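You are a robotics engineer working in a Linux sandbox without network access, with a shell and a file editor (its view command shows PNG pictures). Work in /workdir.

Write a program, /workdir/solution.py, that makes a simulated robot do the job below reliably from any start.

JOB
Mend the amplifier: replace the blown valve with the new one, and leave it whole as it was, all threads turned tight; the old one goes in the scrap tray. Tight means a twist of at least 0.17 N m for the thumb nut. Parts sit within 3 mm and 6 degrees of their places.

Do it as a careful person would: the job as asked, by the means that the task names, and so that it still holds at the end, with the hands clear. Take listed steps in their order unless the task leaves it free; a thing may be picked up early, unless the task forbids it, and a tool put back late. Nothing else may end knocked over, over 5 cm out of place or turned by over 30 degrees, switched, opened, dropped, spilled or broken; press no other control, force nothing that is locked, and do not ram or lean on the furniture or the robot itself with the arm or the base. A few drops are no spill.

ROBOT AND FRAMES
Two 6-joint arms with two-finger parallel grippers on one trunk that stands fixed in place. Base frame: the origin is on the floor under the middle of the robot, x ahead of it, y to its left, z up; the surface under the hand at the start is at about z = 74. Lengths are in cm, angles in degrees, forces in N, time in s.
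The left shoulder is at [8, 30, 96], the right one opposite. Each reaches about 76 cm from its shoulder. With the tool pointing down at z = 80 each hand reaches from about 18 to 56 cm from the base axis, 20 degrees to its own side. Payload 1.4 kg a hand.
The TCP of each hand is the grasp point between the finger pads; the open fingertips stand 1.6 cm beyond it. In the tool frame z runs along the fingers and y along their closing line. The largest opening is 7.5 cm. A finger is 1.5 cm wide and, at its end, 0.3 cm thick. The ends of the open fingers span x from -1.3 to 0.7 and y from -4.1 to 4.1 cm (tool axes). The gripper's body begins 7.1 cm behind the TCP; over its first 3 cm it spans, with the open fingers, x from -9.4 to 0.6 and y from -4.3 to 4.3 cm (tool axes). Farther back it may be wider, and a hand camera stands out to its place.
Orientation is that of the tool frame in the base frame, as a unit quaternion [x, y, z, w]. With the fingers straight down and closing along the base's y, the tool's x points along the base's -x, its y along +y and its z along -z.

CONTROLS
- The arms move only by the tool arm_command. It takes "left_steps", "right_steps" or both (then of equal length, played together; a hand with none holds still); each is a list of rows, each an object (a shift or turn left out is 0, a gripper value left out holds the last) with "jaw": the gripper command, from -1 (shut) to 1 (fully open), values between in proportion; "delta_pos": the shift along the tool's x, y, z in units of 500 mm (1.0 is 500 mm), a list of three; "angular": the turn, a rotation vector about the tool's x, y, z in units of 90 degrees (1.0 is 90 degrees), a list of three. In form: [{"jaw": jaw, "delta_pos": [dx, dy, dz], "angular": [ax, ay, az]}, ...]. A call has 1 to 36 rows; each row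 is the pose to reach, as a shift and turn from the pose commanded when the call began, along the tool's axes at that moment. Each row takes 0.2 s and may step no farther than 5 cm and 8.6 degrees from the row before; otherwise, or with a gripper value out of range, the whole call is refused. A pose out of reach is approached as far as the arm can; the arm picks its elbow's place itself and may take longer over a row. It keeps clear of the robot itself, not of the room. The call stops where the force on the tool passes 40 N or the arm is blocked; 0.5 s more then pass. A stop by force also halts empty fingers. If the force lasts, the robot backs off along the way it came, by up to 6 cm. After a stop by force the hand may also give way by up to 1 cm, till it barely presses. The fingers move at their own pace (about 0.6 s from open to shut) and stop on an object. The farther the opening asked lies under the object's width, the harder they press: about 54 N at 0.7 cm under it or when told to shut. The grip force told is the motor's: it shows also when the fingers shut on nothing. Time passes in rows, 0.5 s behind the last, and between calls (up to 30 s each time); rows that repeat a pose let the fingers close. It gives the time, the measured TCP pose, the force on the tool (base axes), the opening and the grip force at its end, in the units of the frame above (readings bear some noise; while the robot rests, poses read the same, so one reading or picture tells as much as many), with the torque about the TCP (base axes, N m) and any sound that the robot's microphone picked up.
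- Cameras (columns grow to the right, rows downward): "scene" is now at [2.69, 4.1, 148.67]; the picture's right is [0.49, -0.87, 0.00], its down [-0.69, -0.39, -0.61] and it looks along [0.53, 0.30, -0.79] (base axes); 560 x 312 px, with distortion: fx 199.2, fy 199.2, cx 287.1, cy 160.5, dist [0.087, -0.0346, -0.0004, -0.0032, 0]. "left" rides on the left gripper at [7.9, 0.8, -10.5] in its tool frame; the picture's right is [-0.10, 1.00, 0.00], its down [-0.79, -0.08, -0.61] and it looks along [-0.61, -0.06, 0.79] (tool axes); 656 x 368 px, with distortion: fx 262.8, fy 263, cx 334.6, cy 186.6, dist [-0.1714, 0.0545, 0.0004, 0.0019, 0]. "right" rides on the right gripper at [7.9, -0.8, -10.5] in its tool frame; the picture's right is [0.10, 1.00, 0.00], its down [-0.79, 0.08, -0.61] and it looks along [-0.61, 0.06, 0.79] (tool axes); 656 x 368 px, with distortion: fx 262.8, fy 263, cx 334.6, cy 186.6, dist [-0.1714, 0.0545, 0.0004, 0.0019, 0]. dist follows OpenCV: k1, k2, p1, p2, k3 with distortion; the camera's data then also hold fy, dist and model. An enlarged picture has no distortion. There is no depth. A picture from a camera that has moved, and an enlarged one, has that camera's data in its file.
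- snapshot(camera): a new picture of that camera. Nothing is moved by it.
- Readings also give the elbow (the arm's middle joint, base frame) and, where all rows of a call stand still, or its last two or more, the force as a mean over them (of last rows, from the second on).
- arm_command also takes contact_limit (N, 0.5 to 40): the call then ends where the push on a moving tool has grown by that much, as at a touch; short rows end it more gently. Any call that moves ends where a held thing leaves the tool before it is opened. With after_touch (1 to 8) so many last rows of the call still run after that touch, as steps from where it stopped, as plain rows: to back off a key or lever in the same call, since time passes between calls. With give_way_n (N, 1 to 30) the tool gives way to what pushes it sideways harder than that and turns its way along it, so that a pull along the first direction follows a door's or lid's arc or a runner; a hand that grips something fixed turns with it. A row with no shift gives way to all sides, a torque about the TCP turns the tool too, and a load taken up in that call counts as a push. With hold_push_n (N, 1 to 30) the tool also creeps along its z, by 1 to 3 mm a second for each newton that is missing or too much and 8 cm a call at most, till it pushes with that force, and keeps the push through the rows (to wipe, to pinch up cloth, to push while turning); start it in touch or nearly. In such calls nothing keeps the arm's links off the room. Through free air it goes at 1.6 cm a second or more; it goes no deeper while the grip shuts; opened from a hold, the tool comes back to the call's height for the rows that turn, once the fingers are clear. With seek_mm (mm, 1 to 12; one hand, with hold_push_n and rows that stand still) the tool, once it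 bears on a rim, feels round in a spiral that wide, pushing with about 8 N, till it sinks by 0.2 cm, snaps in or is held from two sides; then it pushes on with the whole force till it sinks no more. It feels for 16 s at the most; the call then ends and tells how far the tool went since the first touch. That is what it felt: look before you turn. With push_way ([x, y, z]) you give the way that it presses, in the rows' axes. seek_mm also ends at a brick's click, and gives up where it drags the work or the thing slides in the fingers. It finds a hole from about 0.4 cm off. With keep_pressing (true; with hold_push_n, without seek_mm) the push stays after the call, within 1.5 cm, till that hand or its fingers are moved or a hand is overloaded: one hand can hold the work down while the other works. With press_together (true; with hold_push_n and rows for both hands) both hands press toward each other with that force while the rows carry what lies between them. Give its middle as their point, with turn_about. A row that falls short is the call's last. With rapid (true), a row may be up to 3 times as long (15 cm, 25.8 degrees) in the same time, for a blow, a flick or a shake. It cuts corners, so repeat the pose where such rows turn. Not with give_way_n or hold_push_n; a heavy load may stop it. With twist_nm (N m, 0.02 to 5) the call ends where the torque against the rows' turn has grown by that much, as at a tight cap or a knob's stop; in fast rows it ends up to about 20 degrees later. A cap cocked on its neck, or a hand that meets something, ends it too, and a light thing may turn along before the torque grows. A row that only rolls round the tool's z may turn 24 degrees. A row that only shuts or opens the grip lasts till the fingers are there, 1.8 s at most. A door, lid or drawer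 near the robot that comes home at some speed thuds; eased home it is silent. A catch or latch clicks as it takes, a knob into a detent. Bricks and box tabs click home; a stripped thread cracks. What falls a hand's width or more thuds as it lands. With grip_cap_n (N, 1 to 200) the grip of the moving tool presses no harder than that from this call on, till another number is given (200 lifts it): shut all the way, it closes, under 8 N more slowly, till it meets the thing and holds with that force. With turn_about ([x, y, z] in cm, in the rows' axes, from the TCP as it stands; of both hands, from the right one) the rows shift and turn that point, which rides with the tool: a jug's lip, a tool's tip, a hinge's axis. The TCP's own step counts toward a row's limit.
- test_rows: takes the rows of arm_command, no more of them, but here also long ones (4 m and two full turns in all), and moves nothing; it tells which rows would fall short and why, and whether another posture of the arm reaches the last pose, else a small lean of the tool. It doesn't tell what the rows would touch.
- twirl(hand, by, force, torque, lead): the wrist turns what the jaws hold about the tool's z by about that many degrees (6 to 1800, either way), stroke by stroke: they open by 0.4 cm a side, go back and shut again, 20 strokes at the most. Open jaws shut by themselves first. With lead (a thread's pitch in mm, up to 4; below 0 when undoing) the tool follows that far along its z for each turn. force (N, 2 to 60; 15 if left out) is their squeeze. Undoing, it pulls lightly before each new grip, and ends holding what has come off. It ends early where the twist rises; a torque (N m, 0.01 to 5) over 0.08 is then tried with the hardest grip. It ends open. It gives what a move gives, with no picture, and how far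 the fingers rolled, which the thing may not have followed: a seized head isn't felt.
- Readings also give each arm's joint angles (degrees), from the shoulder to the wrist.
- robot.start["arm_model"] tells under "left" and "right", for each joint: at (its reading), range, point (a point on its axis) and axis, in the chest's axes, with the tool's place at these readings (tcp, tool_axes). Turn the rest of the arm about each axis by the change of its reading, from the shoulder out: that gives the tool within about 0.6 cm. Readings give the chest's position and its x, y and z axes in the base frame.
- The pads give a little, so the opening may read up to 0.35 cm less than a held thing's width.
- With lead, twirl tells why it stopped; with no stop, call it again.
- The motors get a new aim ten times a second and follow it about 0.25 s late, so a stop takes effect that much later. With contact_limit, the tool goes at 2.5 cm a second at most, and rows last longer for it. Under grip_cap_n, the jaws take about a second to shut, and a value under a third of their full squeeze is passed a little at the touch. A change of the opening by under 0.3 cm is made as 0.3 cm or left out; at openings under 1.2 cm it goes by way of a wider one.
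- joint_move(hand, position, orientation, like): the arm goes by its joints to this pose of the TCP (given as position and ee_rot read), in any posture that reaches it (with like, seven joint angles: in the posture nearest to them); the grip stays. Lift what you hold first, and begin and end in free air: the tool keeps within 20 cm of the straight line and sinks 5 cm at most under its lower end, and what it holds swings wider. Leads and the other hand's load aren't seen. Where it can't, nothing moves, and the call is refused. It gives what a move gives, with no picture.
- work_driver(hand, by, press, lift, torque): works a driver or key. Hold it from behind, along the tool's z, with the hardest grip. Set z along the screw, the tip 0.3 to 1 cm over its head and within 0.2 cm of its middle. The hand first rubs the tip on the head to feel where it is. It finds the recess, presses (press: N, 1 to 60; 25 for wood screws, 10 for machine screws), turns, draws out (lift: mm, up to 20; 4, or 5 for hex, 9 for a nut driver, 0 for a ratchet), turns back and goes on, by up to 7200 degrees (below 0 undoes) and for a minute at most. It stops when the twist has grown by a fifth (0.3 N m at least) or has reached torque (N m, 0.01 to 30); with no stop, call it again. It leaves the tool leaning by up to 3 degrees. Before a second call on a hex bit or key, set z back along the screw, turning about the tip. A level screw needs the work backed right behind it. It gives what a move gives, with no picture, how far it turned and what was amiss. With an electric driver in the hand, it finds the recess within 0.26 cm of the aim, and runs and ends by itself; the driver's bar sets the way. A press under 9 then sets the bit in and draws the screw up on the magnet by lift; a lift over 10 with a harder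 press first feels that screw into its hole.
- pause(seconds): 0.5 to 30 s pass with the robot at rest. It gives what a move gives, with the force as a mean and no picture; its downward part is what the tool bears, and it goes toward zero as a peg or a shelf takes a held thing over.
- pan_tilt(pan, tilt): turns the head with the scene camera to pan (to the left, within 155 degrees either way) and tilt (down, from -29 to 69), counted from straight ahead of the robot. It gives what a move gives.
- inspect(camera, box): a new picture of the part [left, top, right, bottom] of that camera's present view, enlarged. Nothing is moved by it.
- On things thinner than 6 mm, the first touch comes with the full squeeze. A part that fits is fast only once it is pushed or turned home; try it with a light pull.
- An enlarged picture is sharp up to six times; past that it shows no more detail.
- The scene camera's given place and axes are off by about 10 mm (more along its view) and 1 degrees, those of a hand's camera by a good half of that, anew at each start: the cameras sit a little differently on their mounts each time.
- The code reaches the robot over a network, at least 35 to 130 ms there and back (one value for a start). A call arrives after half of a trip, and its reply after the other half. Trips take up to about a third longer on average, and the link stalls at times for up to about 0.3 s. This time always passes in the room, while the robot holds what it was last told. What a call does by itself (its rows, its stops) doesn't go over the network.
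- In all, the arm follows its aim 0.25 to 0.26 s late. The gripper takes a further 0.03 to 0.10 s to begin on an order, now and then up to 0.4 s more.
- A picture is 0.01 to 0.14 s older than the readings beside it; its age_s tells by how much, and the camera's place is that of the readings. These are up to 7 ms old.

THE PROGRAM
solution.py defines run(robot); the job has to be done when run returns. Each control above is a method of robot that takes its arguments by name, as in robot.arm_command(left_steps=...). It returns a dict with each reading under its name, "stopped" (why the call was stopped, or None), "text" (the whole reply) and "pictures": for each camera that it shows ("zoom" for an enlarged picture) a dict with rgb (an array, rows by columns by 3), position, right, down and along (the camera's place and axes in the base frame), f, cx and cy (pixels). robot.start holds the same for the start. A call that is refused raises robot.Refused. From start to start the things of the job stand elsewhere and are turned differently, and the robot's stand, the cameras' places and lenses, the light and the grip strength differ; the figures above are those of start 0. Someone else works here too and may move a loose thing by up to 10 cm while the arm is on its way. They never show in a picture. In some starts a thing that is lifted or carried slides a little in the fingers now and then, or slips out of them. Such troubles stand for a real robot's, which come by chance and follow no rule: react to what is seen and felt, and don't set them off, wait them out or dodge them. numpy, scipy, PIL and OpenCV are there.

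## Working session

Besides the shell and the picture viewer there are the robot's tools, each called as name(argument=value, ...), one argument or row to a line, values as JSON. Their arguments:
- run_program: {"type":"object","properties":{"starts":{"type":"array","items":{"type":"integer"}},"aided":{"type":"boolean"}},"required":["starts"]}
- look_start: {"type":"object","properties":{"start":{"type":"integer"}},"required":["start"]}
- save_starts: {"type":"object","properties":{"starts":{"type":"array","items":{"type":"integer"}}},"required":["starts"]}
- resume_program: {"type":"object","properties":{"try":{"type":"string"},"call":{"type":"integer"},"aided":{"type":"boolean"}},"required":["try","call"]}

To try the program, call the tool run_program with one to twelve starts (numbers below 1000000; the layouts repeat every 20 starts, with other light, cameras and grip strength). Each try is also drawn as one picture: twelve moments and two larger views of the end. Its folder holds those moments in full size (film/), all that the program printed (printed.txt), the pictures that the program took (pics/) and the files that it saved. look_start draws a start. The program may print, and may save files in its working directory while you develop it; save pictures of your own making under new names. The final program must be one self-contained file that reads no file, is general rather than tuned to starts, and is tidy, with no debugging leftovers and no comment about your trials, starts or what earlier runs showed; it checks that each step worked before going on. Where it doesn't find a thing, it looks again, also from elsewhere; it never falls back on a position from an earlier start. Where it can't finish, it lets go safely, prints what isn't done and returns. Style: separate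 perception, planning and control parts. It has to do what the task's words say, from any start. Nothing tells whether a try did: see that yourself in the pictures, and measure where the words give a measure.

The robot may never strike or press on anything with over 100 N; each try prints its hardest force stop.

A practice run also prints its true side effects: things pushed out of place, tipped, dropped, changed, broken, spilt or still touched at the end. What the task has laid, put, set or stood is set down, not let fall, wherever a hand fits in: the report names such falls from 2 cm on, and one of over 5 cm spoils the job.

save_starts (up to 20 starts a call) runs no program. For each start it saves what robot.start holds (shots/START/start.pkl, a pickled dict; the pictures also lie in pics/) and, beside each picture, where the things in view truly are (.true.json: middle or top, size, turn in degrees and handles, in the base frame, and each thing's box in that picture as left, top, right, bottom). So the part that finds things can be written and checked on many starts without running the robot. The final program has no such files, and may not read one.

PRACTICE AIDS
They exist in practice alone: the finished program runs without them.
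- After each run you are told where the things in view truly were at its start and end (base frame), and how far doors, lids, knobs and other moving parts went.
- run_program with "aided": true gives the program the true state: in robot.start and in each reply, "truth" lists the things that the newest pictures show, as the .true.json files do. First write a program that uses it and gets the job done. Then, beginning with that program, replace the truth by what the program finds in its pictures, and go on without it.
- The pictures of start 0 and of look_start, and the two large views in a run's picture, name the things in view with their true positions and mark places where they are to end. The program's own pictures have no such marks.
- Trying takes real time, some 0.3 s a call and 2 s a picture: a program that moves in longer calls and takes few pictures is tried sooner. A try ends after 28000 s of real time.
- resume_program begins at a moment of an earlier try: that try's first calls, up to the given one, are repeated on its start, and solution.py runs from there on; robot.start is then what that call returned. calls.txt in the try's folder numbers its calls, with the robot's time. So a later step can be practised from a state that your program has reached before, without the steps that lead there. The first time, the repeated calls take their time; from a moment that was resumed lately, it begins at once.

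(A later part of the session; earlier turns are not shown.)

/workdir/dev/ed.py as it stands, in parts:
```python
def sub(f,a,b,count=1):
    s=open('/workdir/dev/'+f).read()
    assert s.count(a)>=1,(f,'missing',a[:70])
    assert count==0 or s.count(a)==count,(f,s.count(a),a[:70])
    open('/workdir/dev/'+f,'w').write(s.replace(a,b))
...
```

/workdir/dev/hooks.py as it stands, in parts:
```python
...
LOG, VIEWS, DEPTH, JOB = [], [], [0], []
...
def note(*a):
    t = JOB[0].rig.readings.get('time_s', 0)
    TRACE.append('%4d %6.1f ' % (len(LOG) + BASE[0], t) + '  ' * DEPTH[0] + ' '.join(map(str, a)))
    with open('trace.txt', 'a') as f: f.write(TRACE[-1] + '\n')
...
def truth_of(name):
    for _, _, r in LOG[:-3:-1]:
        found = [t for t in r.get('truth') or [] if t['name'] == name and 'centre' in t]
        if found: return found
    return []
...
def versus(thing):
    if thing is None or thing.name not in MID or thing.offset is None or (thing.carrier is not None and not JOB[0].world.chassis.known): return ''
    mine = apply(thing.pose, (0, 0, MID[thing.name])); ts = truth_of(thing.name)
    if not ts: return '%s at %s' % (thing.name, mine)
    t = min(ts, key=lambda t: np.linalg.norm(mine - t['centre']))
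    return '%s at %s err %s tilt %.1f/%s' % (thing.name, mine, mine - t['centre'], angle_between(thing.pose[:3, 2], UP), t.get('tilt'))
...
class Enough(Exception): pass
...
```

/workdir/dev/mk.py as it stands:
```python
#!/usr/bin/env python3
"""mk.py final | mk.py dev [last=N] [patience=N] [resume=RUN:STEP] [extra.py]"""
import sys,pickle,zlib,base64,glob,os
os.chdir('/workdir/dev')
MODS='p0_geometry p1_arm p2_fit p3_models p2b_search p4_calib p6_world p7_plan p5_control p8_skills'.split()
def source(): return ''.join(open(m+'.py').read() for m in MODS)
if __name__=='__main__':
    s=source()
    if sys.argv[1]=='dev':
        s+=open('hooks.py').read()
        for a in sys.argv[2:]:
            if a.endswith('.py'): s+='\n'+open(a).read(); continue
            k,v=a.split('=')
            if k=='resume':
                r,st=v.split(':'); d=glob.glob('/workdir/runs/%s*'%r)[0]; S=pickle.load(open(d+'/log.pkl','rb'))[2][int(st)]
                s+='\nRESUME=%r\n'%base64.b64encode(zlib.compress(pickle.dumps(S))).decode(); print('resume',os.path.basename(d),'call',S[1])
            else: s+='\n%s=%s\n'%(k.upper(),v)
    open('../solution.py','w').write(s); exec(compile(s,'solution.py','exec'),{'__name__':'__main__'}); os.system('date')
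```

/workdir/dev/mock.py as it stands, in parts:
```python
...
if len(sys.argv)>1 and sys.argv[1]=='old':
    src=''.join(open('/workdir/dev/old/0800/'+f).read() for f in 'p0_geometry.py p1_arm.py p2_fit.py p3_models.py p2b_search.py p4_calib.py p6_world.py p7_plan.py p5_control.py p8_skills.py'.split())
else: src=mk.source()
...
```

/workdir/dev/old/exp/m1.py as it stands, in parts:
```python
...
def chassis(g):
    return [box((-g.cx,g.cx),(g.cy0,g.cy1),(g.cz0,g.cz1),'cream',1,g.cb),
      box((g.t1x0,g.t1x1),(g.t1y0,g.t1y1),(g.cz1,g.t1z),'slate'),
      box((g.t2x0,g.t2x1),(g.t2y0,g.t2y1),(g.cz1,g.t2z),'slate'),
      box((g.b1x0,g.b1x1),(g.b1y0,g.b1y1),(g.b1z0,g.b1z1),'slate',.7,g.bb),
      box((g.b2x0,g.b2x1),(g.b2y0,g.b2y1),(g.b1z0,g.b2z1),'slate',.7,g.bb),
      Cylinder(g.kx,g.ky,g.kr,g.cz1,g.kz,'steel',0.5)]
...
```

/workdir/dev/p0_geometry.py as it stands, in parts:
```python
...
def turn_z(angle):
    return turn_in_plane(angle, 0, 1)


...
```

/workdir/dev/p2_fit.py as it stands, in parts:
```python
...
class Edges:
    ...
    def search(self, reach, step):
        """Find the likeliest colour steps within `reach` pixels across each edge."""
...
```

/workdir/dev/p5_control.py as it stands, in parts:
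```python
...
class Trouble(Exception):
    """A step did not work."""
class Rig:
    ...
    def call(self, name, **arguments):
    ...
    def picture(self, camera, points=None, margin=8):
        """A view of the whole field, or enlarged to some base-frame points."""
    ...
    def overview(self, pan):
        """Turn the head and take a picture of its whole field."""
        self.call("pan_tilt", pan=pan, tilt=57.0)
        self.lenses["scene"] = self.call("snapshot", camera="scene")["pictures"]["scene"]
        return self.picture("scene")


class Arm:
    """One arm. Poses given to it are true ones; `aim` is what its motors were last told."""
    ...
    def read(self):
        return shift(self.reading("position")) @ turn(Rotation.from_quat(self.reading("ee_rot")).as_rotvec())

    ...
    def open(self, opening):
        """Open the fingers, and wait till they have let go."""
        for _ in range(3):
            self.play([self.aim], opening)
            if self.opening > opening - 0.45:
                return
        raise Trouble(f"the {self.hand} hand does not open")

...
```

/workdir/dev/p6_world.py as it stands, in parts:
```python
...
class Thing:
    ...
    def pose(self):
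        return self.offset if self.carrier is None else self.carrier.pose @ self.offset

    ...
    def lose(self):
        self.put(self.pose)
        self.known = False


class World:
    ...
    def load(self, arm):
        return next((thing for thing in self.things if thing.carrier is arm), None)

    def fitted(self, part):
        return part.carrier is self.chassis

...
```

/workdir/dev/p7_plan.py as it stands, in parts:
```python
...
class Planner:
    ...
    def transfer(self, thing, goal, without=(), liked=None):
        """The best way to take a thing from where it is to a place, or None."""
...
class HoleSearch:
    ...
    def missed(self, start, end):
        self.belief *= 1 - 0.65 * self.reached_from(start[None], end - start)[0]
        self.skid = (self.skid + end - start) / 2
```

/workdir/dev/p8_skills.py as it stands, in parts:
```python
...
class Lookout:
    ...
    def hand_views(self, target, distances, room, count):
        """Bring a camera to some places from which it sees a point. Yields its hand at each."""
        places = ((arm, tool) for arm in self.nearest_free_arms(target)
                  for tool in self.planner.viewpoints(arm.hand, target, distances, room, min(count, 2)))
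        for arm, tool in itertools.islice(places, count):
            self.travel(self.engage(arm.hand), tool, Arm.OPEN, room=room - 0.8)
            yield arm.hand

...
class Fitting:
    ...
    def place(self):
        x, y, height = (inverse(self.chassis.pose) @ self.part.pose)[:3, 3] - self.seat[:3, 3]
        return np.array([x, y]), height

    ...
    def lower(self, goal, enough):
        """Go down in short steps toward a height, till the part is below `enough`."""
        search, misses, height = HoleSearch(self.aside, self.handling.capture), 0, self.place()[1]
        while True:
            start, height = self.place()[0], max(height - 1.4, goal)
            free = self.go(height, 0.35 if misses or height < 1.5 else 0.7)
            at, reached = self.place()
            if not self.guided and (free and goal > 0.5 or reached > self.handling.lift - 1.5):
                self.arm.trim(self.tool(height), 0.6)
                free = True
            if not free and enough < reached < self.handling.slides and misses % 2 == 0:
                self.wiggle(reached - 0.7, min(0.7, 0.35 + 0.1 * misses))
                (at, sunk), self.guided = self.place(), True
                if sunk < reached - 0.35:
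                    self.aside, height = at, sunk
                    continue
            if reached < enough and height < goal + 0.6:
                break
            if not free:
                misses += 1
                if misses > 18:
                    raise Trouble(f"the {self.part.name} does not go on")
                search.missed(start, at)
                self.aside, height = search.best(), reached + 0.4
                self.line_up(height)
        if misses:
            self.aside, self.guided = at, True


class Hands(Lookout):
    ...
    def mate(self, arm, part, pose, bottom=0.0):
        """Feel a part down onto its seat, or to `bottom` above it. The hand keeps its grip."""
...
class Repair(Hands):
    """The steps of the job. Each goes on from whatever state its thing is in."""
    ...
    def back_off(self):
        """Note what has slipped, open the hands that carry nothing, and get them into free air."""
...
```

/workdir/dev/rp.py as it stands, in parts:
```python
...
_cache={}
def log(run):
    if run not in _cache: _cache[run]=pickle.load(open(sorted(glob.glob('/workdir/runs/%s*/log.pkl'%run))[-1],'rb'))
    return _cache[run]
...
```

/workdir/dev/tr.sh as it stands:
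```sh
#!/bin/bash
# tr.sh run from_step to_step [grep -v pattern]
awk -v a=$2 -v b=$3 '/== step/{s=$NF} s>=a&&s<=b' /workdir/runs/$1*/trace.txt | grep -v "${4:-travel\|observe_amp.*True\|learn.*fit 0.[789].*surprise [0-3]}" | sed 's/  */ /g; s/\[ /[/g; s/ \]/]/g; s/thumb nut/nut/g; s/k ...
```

```bash
cd /workdir/dev; cat > /tmp/a.py <<'E'
exec(open('/workdir/dev/rp.py').read())
import re
for f in sorted(glob.glob('/workdir/runs/03[0-5]_*/trace.txt')+glob.glob('/workdir/runs/02[5-9]_*/trace.txt')):
    run=f.split('/')[3]; T=open(f).read().split('\n')
    idx=[i for i,l in enumerate(T) if ' mate(' in l and 'keeper bar' in l]
    if not idx: continue
    try: L,V,S=log(run)
    except Exception as e: print(run,e); continue
    base=int(T[0].split()[0]) 
    seat=[t for r in L[:60] for t in r[2].get('truth') or [] if t['name']=='valve shield' and 'centre' in t] or [t for r in L for t in r[2].get('truth') or [] if t['name']=='guard cage' and 'centre' in t]
    amp=[t for r in L for t in r[2].get('truth') or [] if t['name']=='valve amplifier' and 'centre' in t]
    if base>5 or not seat: continue
    c=np.array(seat[0]['centre']); yaw=amp[0]['yaw']
    n0=int(T[idx[0]].split()[0]); 
    end=next(i for i in range(idx[0]+1,len(T)) if re.search(r'^\s*\d+\s+[\d.]+\s+-> ',T[i]) or 'TROUBLE' in T[i])
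    misses=sum('missed(' in l for l in T[idx[0]:end]); wig=sum('wiggle (2' in l for l in T[idx[0]:end])
    hand=T[idx[0]].split('mate(')[1].split(',')[0]
    rows=[]
    for i in range(n0,n0+16):
        t=[t for t in L[i][2].get('truth') or [] if t['name']=='keeper bar' and 'centre' in t]
        if t and L[i][0]=='arm_command' and t[0]['centre'][2]<92.5:
            d=turn_z(-yaw)[:2,:2]@(np.array(t[0]['centre'])-c)[:2]
            rows.append('(%5.2f %5.2f h%.1f y%d t%d)'%(d[0],d[1],t[0]['centre'][2]-88.6,(t[0]['yaw']-yaw+90)%180-90,t[0]['tilt']))
    gr=[l for l in T[:idx[0]] if 'transfer(keeper bar' in l][-1].split('->')[1].split()[0]
    print(run[:3],run[9:],gr,'m%d w%d'%(misses,wig),' '.join(rows[:5]))
    _cache.clear()
E
OMP_NUM_THREADS=1 python3 /tmp/a.py
```

```text
026 25 l13 m4 w0 ( 0.09  0.11 h3.8 y0 t1) ( 0.00  0.00 h3.5 y0 t1) ( 0.00  0.00 h3.4 y0 t1) ( 0.09  0.11 h3.5 y0 t2) ( 0.10  0.01 h3.2 y0 t2)
026 31 l7 m0 w0 ( 0.00  0.00 h3.7 y0 t0) (-0.03 -0.10 h3.4 y0 t0) ( 0.00  0.00 h3.5 y0 t0) ( 0.03  0.10 h3.6 y0 t0) ( 0.03  0.10 h3.6 y0 t0)
026 38 l7 m0 w0 (-0.13 -0.06 h3.8 y-1 t0) (-0.13 -0.06 h3.8 y-1 t0) (-0.04 -0.09 h3.6 y-1 t1) ( 0.00  0.00 h3.4 y0 t1) ( 0.00  0.00 h3.5 y0 t1)
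026 40 l7 m0 w0 ( 0.00  0.00 h3.5 y0 t1) ( 0.00  0.00 h3.5 y0 t1) ( 0.00  0.00 h3.4 y-1 t0) ( 0.00  0.00 h3.4 y-1 t0) ( 0.00  0.00 h3.4 y-1 t1)
031 42 l14 m2 w0 ( 0.12 -0.08 h3.7 y0 t2) ( 0.10  0.02 h3.6 y0 t2) ( 0.08  0.12 h2.3 y0 t2) ( 0.08  0.12 h2.3 y0 t2) ( 0.10  0.02 h2.2 y0 t2)
031 44 r18 m0 w0 ( 0.09 -0.11 h3.8 y0 t1) ( 0.20 -0.02 h3.3 y0 t1) (-0.01 -0.10 h3.7 y0 t1) ( 0.10 -0.01 h3.4 y0 t0) ( 0.10 -0.01 h1.8 y0 t1)
031 48 l13 m14 w1 (-0.08  0.12 h3.6 y0 t1) (-0.12 -0.08 h3.3 y0 t1) ( 0.08 -0.12 h3.3 y0 t1) ( 0.20 -0.04 h3.4 y0 t0) ( 0.23  0.16 h3.6 y0 t0)
032 43 l7 m0 w0 ( 0.07 -0.12 h3.6 y0 t0) ( 0.10 -0.03 h2.4 y0 t0) ( 0.10 -0.03 h1.1 y0 t0) ( 0.10 -0.03 h0.0 y0 t0) ( 0.12  0.07 h0.0 y0 t1)
032 44 r20 m2 w0 ( 0.09 -0.11 h3.7 y0 t0) ( 0.10 -0.01 h3.2 y0 t0) (-0.10  0.01 h2.5 y-1 t0) (-0.10  0.01 h1.8 y-1 t0) (-0.11 -0.09 h1.8 y0 t0)
032 49 l7 m0 w0 (-0.03 -0.10 h3.8 y0 t1) ( 0.00  0.00 h3.5 y0 t0) ( 0.00  0.00 h2.2 y0 t0) ( 0.00  0.00 h1.0 y0 t0) ( 0.00  0.00 h0.0 y0 t0)
032 54 r23 m0 w0 ( 0.44 -0.06 h3.2 y0 t1) ( 0.07 -0.19 h3.1 y0 t1) ( 0.00  0.00 h2.2 y0 t1) ( 0.09  0.03 h0.8 y0 t1) ( 0.09  0.03 h0.0 y0 t1)
033 50 r19 m0 w0 ( 0.19  0.12 h3.5 y1 t0) ( 0.19  0.12 h2.4 y0 t0) ( 0.19  0.12 h1.8 y0 t0) ( 0.14  0.03 h0.7 y1 t3) ( 0.05  0.09 h0.1 y1 t3)
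033 52 l7 m0 w0 (-0.09  0.04 h3.8 y0 t1) ( 0.04  0.09 h3.7 y0 t1) (-0.09  0.04 h2.3 y0 t1) ( 0.04  0.09 h1.8 y0 t1) ( 0.00  0.00 h0.6 y0 t0)
033 53 l13 m4 w1 (-0.09  0.03 h3.8 y0 t1) (-0.13 -0.06 h3.2 y0 t1) ( 0.03  0.09 h3.5 y0 t1) ( 0.03  0.09 h2.8 y0 t1) (-0.09  0.03 h1.9 y0 t1)
033 56 l13 m2 w0 (-0.03 -0.09 h3.7 y0 t1) (-0.13 -0.06 h3.7 y0 t1) (-0.09  0.03 h2.3 y0 t1) ( 0.13  0.06 h1.8 y0 t0) ( 0.13  0.06 h1.8 y0 t0)
033 59 l8 m0 w0 (-0.09  0.11 h3.7 y0 t1) ( 0.01  0.10 h3.6 y0 t1) (-0.10  0.01 h2.3 y0 t1) ( 0.01  0.10 h1.8 y0 t1) ( 0.10 -0.01 h0.8 y0 t1)
035 83 l7 m0 w1 ( 0.03  0.10 h3.5 y0 t0) ( 0.15  0.16 h3.1 y0 t0) ( 0.03  0.10 h2.1 y0 t3) ( 0.03  0.10 h2.1 y0 t3) ( 0.03  0.10 h1.3 y0 t4)
035 85 l13 m8 w5 ( 0.11 -0.09 h3.7 y0 t0) ( 0.21 -0.09 h3.5 y0 t0) ( 0.20  0.01 h3.1 y0 t1) ( 0.38  0.33 h3.1 y-1 t2) ( 0.31 -0.18 h3.7 y-1 t0)
035 87 l11 m6 w0 (-0.18  0.13 h3.6 y0 t0) ( 0.00  0.00 h3.4 y0 t0) ( 0.00  0.00 h2.4 y-1 t0) ( 0.11  0.09 h1.8 y0 t1) ( 0.11  0.09 h1.8 y0 t1)
035 91 l7 m0 w0 ( 0.03  0.10 h3.5 y0 t0) (-0.10  0.03 h2.2 y0 t1) ( 0.00  0.00 h0.8 y0 t1) ( 0.00  0.00 h0.0 y0 t1) ( 0.10 -0.03 h0.0 y0 t0)
035 92 l7 m0 w0 (-0.19  0.07 h3.8 y0 t2) (-0.06  0.13 h3.5 y0 t2) ( 0.00  0.00 h2.2 y0 t2) ( 0.13  0.06 h1.6 y0 t2) ( 0.00  0.00 h0.6 y0 t2)
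035 95 r19 m0 w0 ( 0.07  0.07 h3.8 y-1 t1) (-0.07  0.07 h3.6 y0 t1) ( 0.00  0.00 h2.2 y0 t1) (-0.07  0.07 h0.8 y0 t1) (-0.07  0.07 h0.0 y0 t1)
035 97 l6 m2 w2 ( 0.02 -0.14 h3.6 y1 t0) ( 0.10 -0.20 h3.7 y0 t0) ( 0.10 -0.20 h3.1 y0 t0) ( 0.36 -0.03 h3.2 y0 t1) ( 0.10 -0.20 h3.1 y0 t0)
035 99 l8 m0 w0 (-0.18  0.22 h3.2 y0 t1) ( 0.10 -0.01 h3.2 y0 t1) ( 0.10 -0.01 h2.1 y0 t1) ( 0.11  0.09 h1.8 y0 t1) (-0.01 -0.10 h0.9 y0 t1)
```

```bash
cd /workdir/dev; for r in 035_start87 031_start48 033_start53 035_start97; do echo $r; W=200 ./tr.sh $r 9 9 "observe_amp" | awk '/ mate\(/{p=1} p' | cut -c1-170 | head -34; done; sed -n 8,62p p3_models.py
```

```text
035_start87
 434 618.9 mate(left, bar, @[50.1 11.5 88.1])
 435 624.3 travel(left, @[50. 12.2 94.7]) -> None 
 436 624.3 learn left fit 0.91/165 surprise 2.3
 437 624.3 fit_gripped(view437, bar, 0.25, 2.50) -> fit 0.85/179 
 437 624.3 sight_load(left, bar) -> bar at [50.25 11.73 93.44] err [0.95 -0.47 -0.16] tilt 0.9/1 
 439 626.7 lower (3.50,4.10) -> [-0.18 0.03 3.86] F [0. 0.3 0.2] [([49.1, 12.1, 92.5], 0)]
 440 626.7 learn left fit 0.91/177 surprise 0.8
 445 633.3 lower (2.20,2.80) -> [0.16 -0.14 2.39] F [-8.7 1.9 -2.1] [([49.1, 11.9, 91.0], 0)]
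 447 639.9 wiggle (1.06,0.35) -> [0.2 -0.11 1.73] F [-3. 1.4 1.4] [([49.2, 11.8, 90.4], 1)]
 447 639.9 missed([0.16 -0.14], [0.2 -0.11]) -> None 
 449 643.3 missed([0.22 -0.1], [0.26 -0.12]) -> None 
 452 651.7 wiggle (1.03,0.55) -> [0.21 -0.09 1.76] F [1. 0. 4.7] [([49.2, 11.9, 90.4], 1)]
 452 651.7 missed([0.19 -0.08], [0.21 -0.09]) -> None 
 454 655.1 missed([0.24 -0.09], [0.21 -0.1]) -> None 
 457 663.5 wiggle (1.05,0.70) -> [0.26 -0.18 1.78] F [-2.2 0.7 1.8] [([49.2, 11.8, 90.4], 1)]
 457 663.5 missed([0.15 -0.2], [0.26 -0.18]) -> None 
 459 666.9 missed([0.28 -0.24], [0.27 -0.12]) -> None 
 462 671.9 lower (-0.60,0.90) -> [0.2 -0.12 -0.04] F [1.6 0.3 1.8] [([49.2, 11.9, 88.6], 0)]
 463 676.9 wiggle (-0.60,0.30) -> [0.27 -0.2 -0.07] F [-8.5 1.8 1.] [([49.2, 11.9, 88.6], 1)]
 464 677.8 -> bar at [50.05 11.49 88.46] err [0.85 -0.41 -0.14] tilt 0.0/1 
 467 681.0 release(left, bar, amplifier) -> bar at [50.05 11.49 88.46] err [0.85 -0.41 -0.14] tilt 0.0/0 
 467 681.0 check_seated(left, bar)
 468 681.0 learn left fit 0.88/276 surprise 1.9
 469 681.0 fit_seated(view469, bar) -> fit 0.93/185 
031_start48
 389 559.3 mate(left, bar, @[45.6 27.9 88.1])
 390 564.0 travel(left, @[45.5 28.1 94.8]) -> None 
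 392 564.0 fit_gripped(view392, bar, 0.25, 2.50) -> fit 0.98/102 
 392 564.0 sight_load(left, bar) -> bar at [45.71 28.15 93.52] err [0.71 0.25 0.02] tilt 0.6/1 
 394 566.3 lower (3.50,4.10) -> [-0.2 0.02 3.66] F [0.7 1.3 0.] [([44.9, 27.8, 92.2], 1)]
 402 576.4 wiggle (2.34,0.30) -> [-0.03 0.02 2.24] F [1. 0.2 0.1] [([44.9, 27.6, 90.8], 0)]
 403 577.4 lower (2.20,2.80) -> [-0.02 0.02 2.23] F [-0.5 -0.2 -0.6] [([44.9, 27.6, 90.8], 0)]
 406 584.7 wiggle (1.08,0.30) -> [-0.05 0.02 1.78] F [-5. 1.2 2.3] [([44.9, 27.6, 90.4], 0)]
 406 584.7 missed([-0.03 0.02], [-0.05 0.02]) -> None 
 412 590.4 missed([0.06 -0.03], [-0.03 0.03]) -> None 
 419 601.4 wiggle (1.05,0.50) -> [-0.08 0.03 1.79] F [2. 0.7 3.2] [([44.9, 27.6, 90.4], 0)]
 419 601.4 missed([-0.12 -0.11], [-0.08 0.03]) -> None 
 425 607.0 missed([0.1 0.1], [-0.01 0.07]) -> None 
 432 618.3 wiggle (1.06,0.70) -> [0.02 -0.05 1.8] F [3.4 4. 3.3] [([44.8, 27.6, 90.4], 1)]
 432 618.3 missed([0.06 -0.16], [0.02 -0.05]) -> None 
 438 624.1 missed([-0.2 0.1], [-0.07 0.06]) -> None 
 445 635.0 wiggle (1.04,0.70) -> [0.02 0.07 1.74] F [-1.7 1.5 3.7] [([44.9, 27.6, 90.4], 0)]
 445 635.0 missed([-0.03 0.23], [0.02 0.07]) -> None 
 451 640.9 missed([-0.2 -0.11], [-0.16 0.]) -> None 
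 458 651.9 wiggle (1.06,0.70) -> [0.06 0.03 1.75] F [-1. 3.4 2.8] [([44.9, 27.6, 90.4], 0)]
 458 651.9 missed([0.19 0.02], [0.06 0.03]) -> None 
 464 657.6 missed([-0.03 -0.2], [-0.02 -0.15]) -> None 
 471 668.5 wiggle (0.99,0.70) -> [0.04 0.05 1.76] F [0.2 1.6 3.5] [([44.9, 27.6, 90.4], 0)]
 471 668.5 missed([-0.12 0.23], [0.04 0.05]) -> None 
 477 674.3 missed([0.1 0.23], [0.06 0.08]) -> None 
 484 685.3 wiggle (1.03,0.70) -> [0.14 0.04 1.76] F [-1.9 1.9 1.2] [([44.9, 27.6, 90.4], 1)]
 484 685.3 missed([0.23 -0.11], [0.14 0.04]) -> None 
 490 691.2 missed([-0.25 0.15], [-0.14 0.08]) -> None 
 497 698.7 lower (-0.60,0.90) -> [-0.3 -0.04 0.] F [0.7 0.4 1.3] [([44.8, 27.7, 88.7], 0)]
 498 703.7 wiggle (-0.60,0.30) -> [-0.23 -0.05 -0.03] F [-2.6 -0.5 0.] [([44.8, 27.7, 88.7], 0)]
 499 704.5 -> bar at [45.53 27.93 88.47] err [0.73 0.23 -0.23] tilt 0.0/0 
 502 708.1 release(left, bar, amplifier) -> bar at [45.53 27.93 88.47] err [0.73 0.23 -0.13] tilt 0.0/0 
 502 708.1 check_seated(left, bar)
 504 708.1 fit_seated(view504, bar) -> fit 0.94/145 
033_start53
 359 539.0 mate(left, bar, @[44.1 24.8 88.1])
 361 548.1 travel(left, @[44. 24.9 95.]) -> None 
 363 548.1 fit_gripped(view363, bar, 0.25, 2.50) -> fit 0.95/69 
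 363 548.1 sight_load(left, bar) -> bar at [44.02 24.85 93.61] err [1.02 -0.45 0.11] tilt 0.3/1 
 365 550.7 lower (3.50,4.10) -> [-0.05 0.01 3.91] F [-3.3 0.1 1.7] [([43.0, 25.3, 92.4], 1)]
 372 562.0 wiggle (2.20,0.35) -> [-0.14 -0.06 2.02] F [-1.1 0.1 -0.5] [([43.0, 25.3, 90.5], 1)]
 373 562.9 lower (2.20,2.80) -> [-0.18 -0.04 2.02] F [-0.8 -0.2 0.1] [([43.0, 25.3, 90.5], 1)]
 375 569.6 wiggle (1.13,0.35) -> [-0.09 -0.01 1.83] F [2.1 0.6 4.4] [([43.0, 25.2, 90.4], 1)]
 375 569.6 missed([-0.18 -0.04], [-0.09 -0.01]) -> None 
 377 573.0 missed([-0.06 -0.13], [-0.15 -0.06]) -> None 
 380 581.2 wiggle (1.10,0.55) -> [-0.02 -0.07 1.79] F [-1.8 2. 3.8] [([43.0, 25.2, 90.4], 1)]
 380 581.2 missed([-0.08 -0.16], [-0.02 -0.07]) -> None 
 382 584.5 missed([-0.12 -0.05], [-0.07 0.02]) -> None 
 385 592.8 wiggle (1.06,0.70) -> [-0.16 -0.13 0.77] F [-8.7 0. -2.1] [([43.0, 25.3, 89.4], 1)]
 386 594.5 lower (-0.60,0.90) -> [-0.1 -0.07 0.02] F [0.3 0.4 3.6] [([43.0, 25.2, 88.6], 1)]
 387 599.5 wiggle (-0.60,0.30) -> [-0.07 -0.1 0.02] F [-1.1 1.2 1.8] [([43.0, 25.2, 88.6], 1)]
 388 600.4 -> bar at [44.07 24.75 88.52] err [1.07 -0.45 -0.08] tilt 0.0/1 
 391 603.5 release(left, bar, amplifier) -> bar at [44.07 24.75 88.52] err [1.07 -0.45 -0.08] tilt 0.0/0 
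 391 603.5 check_seated(left, bar)
 393 603.5 fit_seated(view393, bar) -> fit 0.98/120 
035_start97
 369 537.6 mate(left, bar, @[46. 19. 88.1])
 370 541.7 travel(left, @[45.9 19.1 94.9]) -> None 
 371 541.7 learn left fit 0.82/212 surprise 0.9
 372 541.7 fit_gripped(view372, bar, 0.25, 2.50) -> fit 0.79/119 
 372 541.7 sight_load(left, bar) -> bar at [45.87 19.07 93.29] err [0.27 0.27 -0.21] tilt 0.9/1 
 374 544.2 lower (3.50,4.10) -> [-0.04 0.02 3.53] F [1.4 -0.1 0.9] [([45.7, 18.7, 92.2], 0)]
 375 544.2 learn left fit 0.83/208 surprise 0.9
 379 553.1 wiggle (2.30,0.35) -> [0.29 0.15 3.] F [-1.6 -0.1 3.] [([46.0, 18.5, 91.8], 1)]
 379 553.1 missed([0. -0.07], [0.29 0.15]) -> None 
 381 556.2 missed([-0.05 -0.02], [0.03 0.01]) -> None 
 384 564.4 wiggle (2.18,0.55) -> [-0.03 0.18 2.06] F [-3. 0.4 -0.7] [([45.8, 18.8, 90.8], 1)]
 385 565.4 lower (2.20,2.80) -> [-0. 0.18 2.1] F [-3.1 1.5 -1.] [([45.9, 18.8, 90.8], 1)]
 387 568.7 lower (-0.60,0.90) -> [0.03 0.12 -0.02] F [2.3 0.1 4.6] [([45.8, 18.8, 88.8], 6)]
 388 573.7 wiggle (-0.60,0.30) -> [-0.06 0.21 -0.05] F [0.2 -0.2 3.1] [([45.8, 18.8, 88.8], 5)]
 389 574.6 -> bar at [46. 18.94 88.48] err [0.2 0.14 -0.32] tilt 0.0/5 
 392 577.7 release(left, bar, amplifier) -> bar at [46. 18.94 88.48] err [0.2 0.14 -0.12] tilt 0.0/0 
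 392 577.7 check_seated(left, bar)
 393 577.7 learn left fit 0.86/384 surprise 1.1
 394 577.7 fit_seated(view394, bar) -> fit 0.94/138 
TABLE = 74.0
DECK, SOCKET_TOP = 5.4, 6.85
STUD_X, STUD_TOP = 6.8, 17.3
NUT_RADIUS, NUT_HEIGHT, COLLAR = 1.23, 1.3, 0.3
CAGE_HEIGHT, HANDLE_HEIGHT = 10.6, 2.0
SHIELD_HEIGHT = 8.8
BAR_HEIGHT = 0.8

CHASSIS = [
    box((-12, 12), (-4.02, 11.57), (0.56, DECK), "cream", 1, 0.3),
    box((-10.18, -3.02), (6.4, 9.16), (DECK, 11), "slate"),
    box((3.82, 9.8), (6.4, 9.16), (DECK, 11), "slate"),
    box((-9.45, -3.75), (4.8, 10.6), (6.1, 10.18), "slate", 0.6, 0.5),
    box((4.6, 9.12), (4.8, 10.6), (6.1, 10.18), "slate", 0.6, 0.5),
    Cylinder(0.3, 7.77, 1.37, DECK, 10.6, "steel", 0.5),
    Cylinder(0, 0, 1.63, DECK, SOCKET_TOP, "china", 0.5),
    disc(0, 0, 1.05, SOCKET_TOP, "groove"),
    disc(0, 0, 0.7, SOCKET_TOP + 0.01, "china"),
] + [solid for side in (-1, 1) for solid in (
    Cylinder(side * STUD_X, 0, 0.295, DECK, STUD_TOP - 0.1, "steel"),
    Cylinder(side * 4.2, 0, 1.1, DECK, 6.7, "china", 0.3),
    Cylinder(side * 4.2, 0, 0.9, 6.7, 11.1, "glass", 0))]


def cage_solids():
    x, y, half = 8.23, 2.68, 0.14
    solids = [box((-8.5, 8.5), (-2.8, 2.8), (10.33, CAGE_HEIGHT), "slate"),
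              box((-2.39, 2.39), (-0.7, 0.7), (10.3, CAGE_HEIGHT + HANDLE_HEIGHT), "brown", 1, 0.15)]

    def strip(x0, x1, y0, y1, heights, weight):
        solids.append(box((x0 - half, x1 + half), (y0 - half, y1 + half), heights, "black", weight, creases=False))

    for side in (-1, 1):
        for place in np.linspace(-x, x, 8):
            strip(place, place, side * y, side * y, (0.6, 9.6), 0.4)
        for place in (-1.0, 1.0):
            strip(side * x, side * x, place, place, (0.6, 9.6), 0.4)
        for heights in ((0, 0.6), (9.6, 10.33)):
            strip(-x, x, side * y, side * y, heights, 0.7)
            strip(side * x, side * x, 2 * half - y, y - 2 * half, heights, 0.7)
    return solids


CAGE = cage_solids()
CAGE_BULK = [box((-8.5, 8.5), (-2.8, 2.8), (0, CAGE_HEIGHT), "slate"), CAGE[1]]
NUT = [Cylinder(0, 0, NUT_RADIUS, COLLAR + 0.01, NUT_HEIGHT - 0.01, "knurl", 0.3), Cylinder(0, 0, 0.68, 0, COLLAR, "knurl", 0.3),
       disc(0, 0, NUT_RADIUS, NUT_HEIGHT, "brass", 2), disc(0, 0, 0.34, NUT_HEIGHT + 0.01, "knurl", 1.5),
       disc(0, 0, NUT_RADIUS, COLLAR, "brass", 2), disc(0, 0, 0.34, -0.01, "groove", 1.5)]
SHIELD = [Cylinder(0, 0, 2.04, 0, SHIELD_HEIGHT, "red"), disc(0, 0, 1.09, SHIELD_HEIGHT, "maroon")]
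BAR = [box((-7.59, 7.59), (-0.89, 0.89), (0, BAR_HEIGHT), "brown")] + [
    disc(x, 0, 0.4, BAR_HEIGHT, "groove") for x in (-STUD_X, STUD_X)]


def valve_solids(base_colour):
    return [Cylinder(0, 0, 0.98, 0.15, 1.35, "slate", 0.15),
```

```bash
cd /workdir/dev; cat > /tmp/a.py <<'E'
exec(open('/workdir/dev/rp.py').read())
import re
tot=0
for f in sorted(glob.glob('/workdir/runs/03[01235]_*/trace.txt')+glob.glob('/workdir/runs/02[0-9]_*/trace.txt')):
    run=f.split('/')[3]; T=open(f).read().split('\n'); tot+=1
    for i,l in enumerate(T):
        if '!! stopped' in l and 'left the tool' in l:
            n=int(l.split()[0]); 
            prev=[x for x in T[:i] if re.search(r' (lift|mate|rescue|set_down|hand_over|unscrew)\(',x)][-1]
            name=re.search(r'(thumb nut|guard cage|keeper bar|valve shield|blown valve|new valve)',prev).group(1)
            try: L,V,S=log(run)
            except: continue
            base=int(T[0].split()[0]); k=n-base
            hand='left' if 'left hand' in l else 'right'
            later=[[(t['centre'],t['tilt']) for t in r[2].get('truth') or [] if t['name']==name and 'centre' in t] for r in L[k+2:k+14]]
            later=[x for x in later if x]
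            print(run,n,name,'tool z',L[k-1][2].get(hand+'_position'),'->',later[-1] if later else None)
            _cache.clear()
print(tot)
E
OMP_NUM_THREADS=1 python3 /tmp/a.py; cat x_drop.py; sed -n 140,175p hooks.py
```

```text
020_start2 127 thumb nut tool z [47.83, 12.92, 92.42] -> [([50.9, 39.7, 74.6], 0), ([45.6, 12.9, 91.2], 0)]
020_start2 147 thumb nut tool z [47.68, 11.63, 93.01] -> [([50.9, 39.7, 74.6], 0), ([45.6, 12.9, 91.2], 0)]
020_start2 168 thumb nut tool z [47.63, 11.56, 93.07] -> [([50.9, 39.7, 74.6], 0), ([45.6, 12.9, 91.2], 0)]
020_start7 61 thumb nut tool z [44.99, 20.0, 92.22] -> [([48.2, 18.7, 91.2], 0), ([50.0, 5.2, 90.6], 0)]
020_start7 83 thumb nut tool z [50.35, 18.33, 92.49] -> [([48.2, 18.7, 91.2], 0), ([50.0, 5.2, 90.6], 0)]
020_start7 102 thumb nut tool z [50.33, 18.19, 92.46] -> [([48.2, 18.7, 91.2], 0), ([50.0, 5.2, 90.6], 0)]
023_start10 706 thumb nut tool z [39.04, -31.28, 91.65] -> [([39.3, -46.8, 74.6], 0), ([39.5, -29.0, 90.6], 0)]
023_start10 731 thumb nut tool z [39.2, -31.34, 91.64] -> [([39.3, -46.8, 74.6], 0), ([39.5, -29.0, 90.6], 0)]
023_start10 790 thumb nut tool z [40.55, -31.13, 91.69] -> [([39.3, -46.8, 74.6], 0), ([39.5, -28.9, 90.6], 0)]
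023_start10 840 thumb nut tool z [38.95, -31.15, 91.65] -> [([39.3, -46.8, 74.6], 0), ([39.5, -28.9, 90.6], 0)]
023_start3 153 thumb nut tool z [46.28, 21.16, 102.31] -> [([50.7, 37.2, 74.6], 0), ([57.3, 18.8, 75.2], 90)]
023_start6 151 thumb nut tool z [34.36, 0.34, 88.81] -> [([48.9, 38.5, 74.6], 0), ([36.7, 0.6, 74.6], 0)]
026_start40 86 thumb nut tool z [42.72, 19.59, 96.95] -> [([43.0, 20.0, 91.2], 0), ([44.5, 6.5, 90.6], 0)]
033_start52 572 thumb nut tool z [37.8, 30.93, 94.17] -> [([30.0, 24.5, 75.2], 90), ([46.4, 7.5, 90.6], 0)]
033_start52 606 thumb nut tool z [46.31, 7.28, 99.97] -> [([30.0, 24.5, 75.2], 90), ([46.4, 7.5, 90.6], 0)]
033_start52 607 thumb nut tool z [46.34, 7.31, 99.96] -> [([30.0, 24.5, 75.2], 90), ([46.4, 7.5, 90.6], 0)]
033_start52 639 thumb nut tool z [46.42, 7.49, 100.05] -> [([30.0, 24.5, 75.2], 90), ([46.4, 7.5, 90.6], 0)]
033_start52 668 thumb nut tool z [46.28, 7.54, 99.33] -> [([30.0, 24.5, 75.2], 90), ([46.3, 7.5, 90.6], 0)]
033_start52 669 thumb nut tool z [46.29, 7.57, 99.35] -> [([30.0, 24.5, 75.2], 90), ([46.3, 7.5, 90.6], 0)]
035_start83 291 new valve tool z [58.75, -12.09, 88.22] -> [([57.2, -8.0, 75.6], 92)]
035_start85 174 guard cage tool z [43.44, 12.34, 99.0] -> [([43.7, 12.9, 87.3], 6)]
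035_start99 174 thumb nut tool z [43.9, 3.44, 94.06] -> [([46.1, 28.5, 74.6], 0), ([43.7, 3.1, 91.2], 0)]
035_start99 313 new valve tool z [70.51, -22.2, 80.16] -> [([71.9, -22.1, 75.6], 92)]
56
def _exp(self, nut):
    self.unscrew(nut); rng = np.random.default_rng(int(self.world.chassis.pose[0, 3] * 10))
    for k in range(4):
        arm = nut.carrier; self.planner.allot_spots(); pose = self.planner.spots[self.world.cage]
        if k < 3:
            cands = [raised(pose, (6, 9, 14)[k]) @ turn_z(a) @ turn_y(b) @ inverse(nut.offset) for a in range(0, 360, 15) for b in ((35, -35, 30, -30) if k % 2 == 0 else (15, -15))]
        else:
            d = unit(pose[:3, 3] - nut.seat[:3, 3] - self.world.chassis.pose[:3, 3]) * [1, 1, 0]
            cands = [shift(unit(d) * r + 4 * UP) @ self.world.chassis.pose @ nut.seat @ turn_z(a) @ turn_y(b) @ inverse(nut.offset) for a in range(0, 360, 15) for b in (10, -10) for r in (3, 5, 7)]
        cands = [c for c in cands if self.calibration.margin(arm.hand, c) > 8 and Space(self.world, arm.hand).room(c[None], 5)[0] > 1.5]
        self.travel(arm, cands[rng.integers(len(cands))]); arm.open(5); note('== DROP', k)
        self.rig.call('pause', seconds=2)
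        for attempt in range(4):
            try:
                self.recover(nut); note('found', versus(nut)); self.bring(nut, lambda: self.planner.seat(nut)); self.sight_load(nut.carrier, nut); note('== GOT', k); break
            except Trouble: pass
        else: raise Enough()
    raise Enough()
Repair.take_off = _exp
    if RESUME:
        first, BASE[0], d = pickle.loads(zlib.decompress(base64.b64decode(RESUME))); set_state(J, d)
    def wrapped(i, step):
        def f(thing):
            if i not in STATES: STATES[i] = (i, len(LOG) + BASE[0], get_state(J)); note('== step', i)
            if sum('TROUBLE' in l for l in TRACE) > PATIENCE: raise Enough()
            step(thing)
        return f
    def numbered(steps=J.steps()):
        i = -1
        for s in steps:
            i += s.vital
            if first <= i <= LAST: yield Step(s.label, wrapped(i, s.action), s.thing, s.vital)
    J.steps = numbered
    try:
        undone = J.run(); print('undone:', undone, 'time', J.rig.readings['time_s'])
        STATES[LAST + 1] = (LAST + 1, len(LOG) + BASE[0], get_state(J))
    except Enough: print('enough')
    except Exception:
        note(traceback.format_exc()); print(traceback.format_exc()[-200:])
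    pickle.dump((LOG, VIEWS, STATES), open('log.pkl', 'wb'))
```

```bash
cd /workdir/dev; cat ed.py; cat > /tmp/e.py <<'E'
exec(open('/workdir/dev/ed.py').read())
sub('p8_skills.py','''                (at, sunk), self.guided = self.place(), True
                if sunk < reached - 0.35:
                    self.aside, height = at, sunk
                    continue
            if reached < enough and height < goal + 0.6:
                break
            if not free:
                misses += 1
                if misses > 18:
''','''                at, settled = self.place()
                self.guided = settled < self.handling.catches[0] - 0.35
                if settled < reached - 0.35:
                    self.aside, height = at, settled
                    continue
            if reached < enough and height < goal + 0.6:
                break
            if not free:
                misses += 1
                if misses > (4 if self.handling.slides and not self.guided else 18):
''')
sub('p8_skills.py','''        if misses:
            self.aside, self.guided = at, True
''','''        if np.linalg.norm(at) > 0.85:
            raise Trouble(f"the {self.part.name} has slid off its place")
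        if misses:
            self.aside, self.guided = at, True
''')
E
python3 /tmp/e.py
cat > x_fall.py <<'E'
# experiment: open the hand once at a random moment while each big part is carried, then photograph it
_PLAY = Arm.play; FALL = dict(rows=None, done=set(), rng=None)
def _play(self, aims, opening=None, **k):
    W = JOB[0].world; thing = W.load(self)
    if FALL['rng'] is None and thing: FALL['rng'] = np.random.default_rng(int(W.chassis.pose[0, 3] * 1000))
    key = (thing.name if thing else None, bool(W.new_valve.carrier is W.chassis))
    if thing is None or thing in W.nuts or key in FALL['done'] or key[0] not in FALL_PARTS or opening is not None: return _PLAY(self, aims, opening, **k)
    if FALL['rows'] is None: FALL['rows'] = int(FALL['rng'].integers(4, 12 + thing.handling.lift * 0.8 + 10))
    if FALL['rows'] >= len(aims): FALL['rows'] -= len(aims); return _PLAY(self, aims, opening, **k)
    n = FALL['rows']; FALL['rows'] = None; FALL['done'].add(key)
    if n: _PLAY(self, aims[:n], None, **k)
    note('== DROP', versus(thing))
    _PLAY(self, [self.aim] * 2, min(7.5, self.opening + 1.0)); self.rig.call('pause', seconds=2); _PLAY(self, [self.aim], 0)
    thing.lose()
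    J = JOB[0]
    if PHOTO:
        J.back_off(); J.rig.overview(0.0); ts = truth_of(thing.name); note('== LIES', ts)
        if ts:
            c = np.array(ts[0]['centre']); J.rig.picture('scene', c + np.array([[-12, -12, -5], [12, 12, 8], [-12, 12, 8], [12, -12, -5]]))
            for hand in J.hand_views(c, (25, 31, 38), 4.5, 2): J.rig.picture(hand); note('== LIES', truth_of(thing.name))
    raise Trouble('dropped')
Arm.play = _play
FALL_PARTS = ('guard cage', 'keeper bar', 'valve shield', 'blown valve'); PHOTO = True
_attempt = Repair.attempt
def _att(self, step):
    step.vital = False
    ok = _attempt(self, step); note('== RESULT', step.label, ok)
    if not ok and step.thing is not None and self.world.fitted(step.thing): raise Enough()
    return ok
Repair.attempt = _att
_outlooks = Repair.outlooks
Repair.outlooks = lambda self: itertools.islice(_outlooks(self), 3)
Repair.stand_up = lambda self, part: None
E
./mk.py dev last=6 x_fall.py; sed -n 252,437p p2_fit.py
```

```text
def sub(f,a,b,count=1):
    s=open('/workdir/dev/'+f).read()
    assert s.count(a)>=1,(f,'missing',a[:70])
    assert count==0 or s.count(a)==count,(f,s.count(a),a[:70])
    open('/workdir/dev/'+f,'w').write(s.replace(a,b))
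def between(f,a,b,new):
    s=open('/workdir/dev/'+f).read(); assert s.count(a)==1,(f,s.count(a),a); i=s.index(a); j=s.index(b,i+1) if b else len(s)
    open('/workdir/dev/'+f,'w').write(s[:i]+new+s[j:])
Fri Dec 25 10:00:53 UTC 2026
class Edges:
    """The edges that a body should show in a view, and those found near them."""

    PEAKS = 4

    def __init__(self, view, pose, solids, others, spacing):
        self.view = view
        eye = apply(inverse(pose), view.pose[:3, 3])
        points, tangents, weights = [np.zeros((0, 3))], [np.zeros((0, 3))], [np.zeros(0)]
        owners, creases = [], [np.zeros(0, bool)]
        for solid in solids:
            step = spacing * np.linalg.norm(solid.corners.mean(0) - eye) / view.f
            for p, t, crease in solid.outline(eye, step) if solid.weight else ():
                points.append(p)
                tangents.append(t)
                creases.append(crease)
                weights.append(solid.weight * np.where(crease, 0.4, 1.0))
                owners += [solid] * len(p)
        points, tangents, weights, creases = map(np.concatenate, (points, tangents, weights, creases))
        pixels, depth = view.project(apply(pose, points))
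        along = view.project(apply(pose, points + 0.01 * tangents))[0] - pixels
        normals = unit(along[:, ::-1] * [1, -1])
        keep = np.flatnonzero((depth > 2) & view.contains(pixels, 3))
        bodies = [(pose, solids)] + list(others)
        sides = [view.cast(pixels[keep] + s * 1.3 * normals[keep], bodies) for s in (-1, 1)]
        (depth0, names0), (depth1, names1) = sides
        slack = 0.15 + 5 * depth[keep] / view.f
        seen = view.cast(pixels[keep], bodies)[0] > depth[keep] - 0.04 - 0.15 * slack
        own = np.array([owners[i].colour for i in keep], dtype=object)
        seen &= ((names0 == own) | (depth0 > depth[keep] - slack))
        seen &= ((names1 == own) | (depth1 > depth[keep] - slack))
        seen &= (names0 == own) | (names1 == own)
        flush = np.maximum(depth0, depth1) < depth[keep] + slack
        seen &= (names0 != names1) | creases[keep] | ~flush
        keep = keep[seen]
        before, after = (np.array([COLOURS[n] for n in names[seen]], float).reshape(-1, 3)
                         for names in (names0, names1))
        self.points, self.pixels, self.normals = points[keep], pixels[keep], normals[keep]
        self.owners = [owners[i] for i in keep]
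        self.own_side = np.where((names1 == own)[seen], 1, -1)
        self.own_warmth = warmth(np.where(self.own_side[:, None] > 0, after, before))
        self.signed = np.abs(np.log(after / before)).max(1, initial=0) > 0.8
        self.contrast = unit(after - before)
        hue = after / after.mean(1, keepdims=True) - before / before.mean(1, keepdims=True)
        self.hue = unit(hue) * (np.linalg.norm(hue, axis=1, keepdims=True) > 0.4)
        self.weights = weights[keep] * np.where((after == before).all(1) & ~creases[keep], 0.5, 1.0)
        to_camera = inverse(view.pose) @ pose
        local = apply(to_camera, self.points)
        pull = np.column_stack([self.normals, -(self.normals * local[:, :2]).sum(1) / local[:, 2]])
        pull = view.f * pull / local[:, 2:] @ to_camera[:3, :3]
        self.jacobian = np.hstack([pull, np.cross(self.points, pull)])

    def search(self, reach, step):
        """Find the likeliest colour steps within `reach` pixels across each edge."""
        count = int(np.ceil(reach / step)) + 2
        offsets = np.arange(-count, count + 1) * step
        lines = self.pixels[:, None] + offsets[None, :, None] * self.normals[:, None]
        along = (self.normals[:, ::-1] * [1, -1])[:, None]
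        sigma = round(0.6 * step, 1)
        colours = sum(self.view.colours(lines + k * step * along, sigma) for k in (-2, -1, 0, 1, 2)) / 5
        slope = colours[:, 2:] - colours[:, :-2]
        expected = np.maximum(np.einsum("nkc,nc->nk", slope, self.contrast), 1.3 * np.einsum("nkc,nc->nk", slope, self.hue))
        strength = np.where(self.signed[:, None], expected, np.linalg.norm(slope, axis=2))
        strength = strength * self.view.contains(lines[:, 1:-1], 1)
        left, middle, right = strength[:, :-2], strength[:, 1:-1], strength[:, 2:]
        relative = np.maximum(middle, 0) / (colours[:, 2:-2].mean(2) + 30)
        quality = np.where((middle > left) & (middle >= right), relative ** 2 / (relative ** 2 + 0.04), 0)
        tint = warmth(np.where(self.own_side[:, None, None] > 0, colours[:, 4:], colours[:, :-4]))
        quality *= 0.25 + 0.75 * np.exp(-0.5 * ((tint - self.own_warmth[:, None] - 0.03) / 0.22) ** 4)
        fine = 0.5 * (left - right) / np.minimum(left - 2 * middle + right, -1e-6)
        best = np.argsort(-quality, axis=1)[:, :self.PEAKS]
        places = offsets[2:-2] + step * np.clip(fine, -0.5, 0.5)
        self.places = np.take_along_axis(places, best, 1)
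        self.quality = np.take_along_axis(quality, best, 1)


class Fit:
    """A body's fitted pose, its base-frame covariance, and how well pictures bear it out."""

    def __init__(self, pose, covariance=None, support=0.0, amount=0.0, score=-np.inf):
        self.pose, self.covariance = pose, covariance
        self.support, self.amount, self.score = support, amount, score


class EdgeMatch:
    """The linearised problem of laying predicted edges on found ones."""

    FLOOR = 0.12
    SHARED = 0.15

    def __init__(self, edges, scales, prior, offset):
        self.jacobian = np.vstack([e.jacobian / s for e, s in zip(edges, scales)])
        self.places = np.vstack([e.places / s for e, s in zip(edges, scales)])
        self.quality = np.vstack([e.quality for e in edges])
        self.weights = np.concatenate([e.weights for e in edges])
        self.prior, self.stiffness, self.offset = prior, np.linalg.inv(prior), offset

    def match(self, twist, sigma):
        miss = self.places - (self.jacobian @ twist)[:, None]
        return self.quality * np.exp(-0.5 * (miss / sigma) ** 2)

    def score(self, twist):
        total = twist + self.offset
        seen = self.weights @ np.log((self.FLOOR + self.match(twist, 1.0).max(1)) / (self.FLOOR + 0.2))
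        return self.SHARED * seen - 0.5 * total @ self.stiffness @ total

    def refine(self, twist, sigmas):
        for sigma in sigmas:
            match = self.match(twist, sigma) ** 1.5
            share = match / (self.FLOOR + match.sum(1, keepdims=True))
            weighted = self.jacobian.T * (self.SHARED * self.weights / min(sigma, 0.6) ** 2)
            self.information = (weighted * share.sum(1)) @ self.jacobian
            twist = np.linalg.solve(self.information + self.stiffness,
                                    weighted @ (share * self.places).sum(1) - self.stiffness @ self.offset)
        return twist

    def result(self, pose, twist):
        amount = self.weights @ (self.match(twist, 1.2).max(1) > 0.15)
        posterior = adjoint(pose) @ np.linalg.inv(self.information + self.stiffness) @ adjoint(pose).T
        return Fit(pose, posterior, amount / self.weights.sum(), amount, self.score(twist))

    def distinct(self, twists, count):
        chosen = []
        for twist in twists:
            if all(np.abs(self.jacobian @ (twist - other)).mean() > 1.2 for other in chosen):
                chosen.append(twist)
            if len(chosen) == count:
                break
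        return chosen

    def candidates(self, count=3000):
        """A few different twists that score well, the best first."""
        random = np.random.default_rng(0)
        draws = random.standard_normal((count, 6)) @ np.linalg.cholesky(self.prior).T - self.offset
        draws[0] = 0
        grid = np.arange(-40, 41)
        near = self.quality[:, :, None] * np.exp(-0.5 * ((self.places[:, :, None] - grid) / 2.0) ** 2)
        table = (np.log(self.FLOOR + near.max(1)) * self.weights[:, None]).astype(np.float32)
        moves = (draws @ self.jacobian.T).astype(np.float32)
        scores = table[np.arange(len(table)), np.clip(np.rint(moves), -40, 40).astype(int) + 40].sum(1)
        guesses = self.distinct(draws[np.argsort(-scores)[:400]], 14)
        refined = [self.refine(guess, (3, 2.5, 2, 2, 1.5, 1.2, 1)) for guess in guesses]
        return self.distinct(sorted(refined, key=self.score, reverse=True), 4)


def fit_body(views, pose, solids, covariance, others=(), spacing=6, enough=0.85):
    """Move a body from `pose`, within a base-frame covariance, onto its edges in the views."""
    prior = adjoint(inverse(pose)) @ covariance @ adjoint(inverse(pose)).T + 1e-10 * np.eye(6)

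    def pose_problem(current, limit):
        edges = [Edges(view, current, solids, others, spacing * (1 if limit < 10 else 1.4)) for view in views]
        edges = [e for e in edges if len(e.points) >= 6]
        if not edges:
            return None, 0
        reaches = [3 * np.sqrt(np.percentile(((e.jacobian @ prior) * e.jacobian).sum(1), 80)) + 3
                   for e in edges]
        reaches = [max(4.0, min(r, limit * r / max(reaches))) for r in reaches]
        scales = [max(1.0, r / 24) for r in reaches]
        for e, reach, scale in zip(edges, reaches, scales):
            e.search(reach, scale)
        return EdgeMatch(edges, scales, prior, to_twist(inverse(pose) @ current)), max(reaches)

    def settle(current, reach):
        for _ in range(7):
            problem, reach = pose_problem(current, reach / 2.2)
            if problem is None:
                return Fit(pose)
            if reach > 4:
                schedules = ((5, 4, 3, 2.5, 2, 1.5, 1.2, 1, 1), (2, 1.5, 1.2, 1, 1), (1, 1, 1))
            else:
                schedules = ((1.5, 1.2, 1, 0.8, 0.8, 0.8),)
            twist = max((problem.refine(np.zeros(6), s) for s in schedules), key=problem.score)
            current = current @ from_twist(twist)
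            if reach <= 4 and np.abs(problem.jacobian @ twist).mean() < 0.3:
                break
        return problem.result(current, twist)

    best = Fit(pose)
    first, first_reach = pose_problem(pose, np.inf)
    for guess in first.candidates() if first else ():
        fit = settle(pose @ from_twist(guess), first_reach)
        if fit.score > best.score:
            best = fit
        if best.support >= enough:
            break
    return best
```

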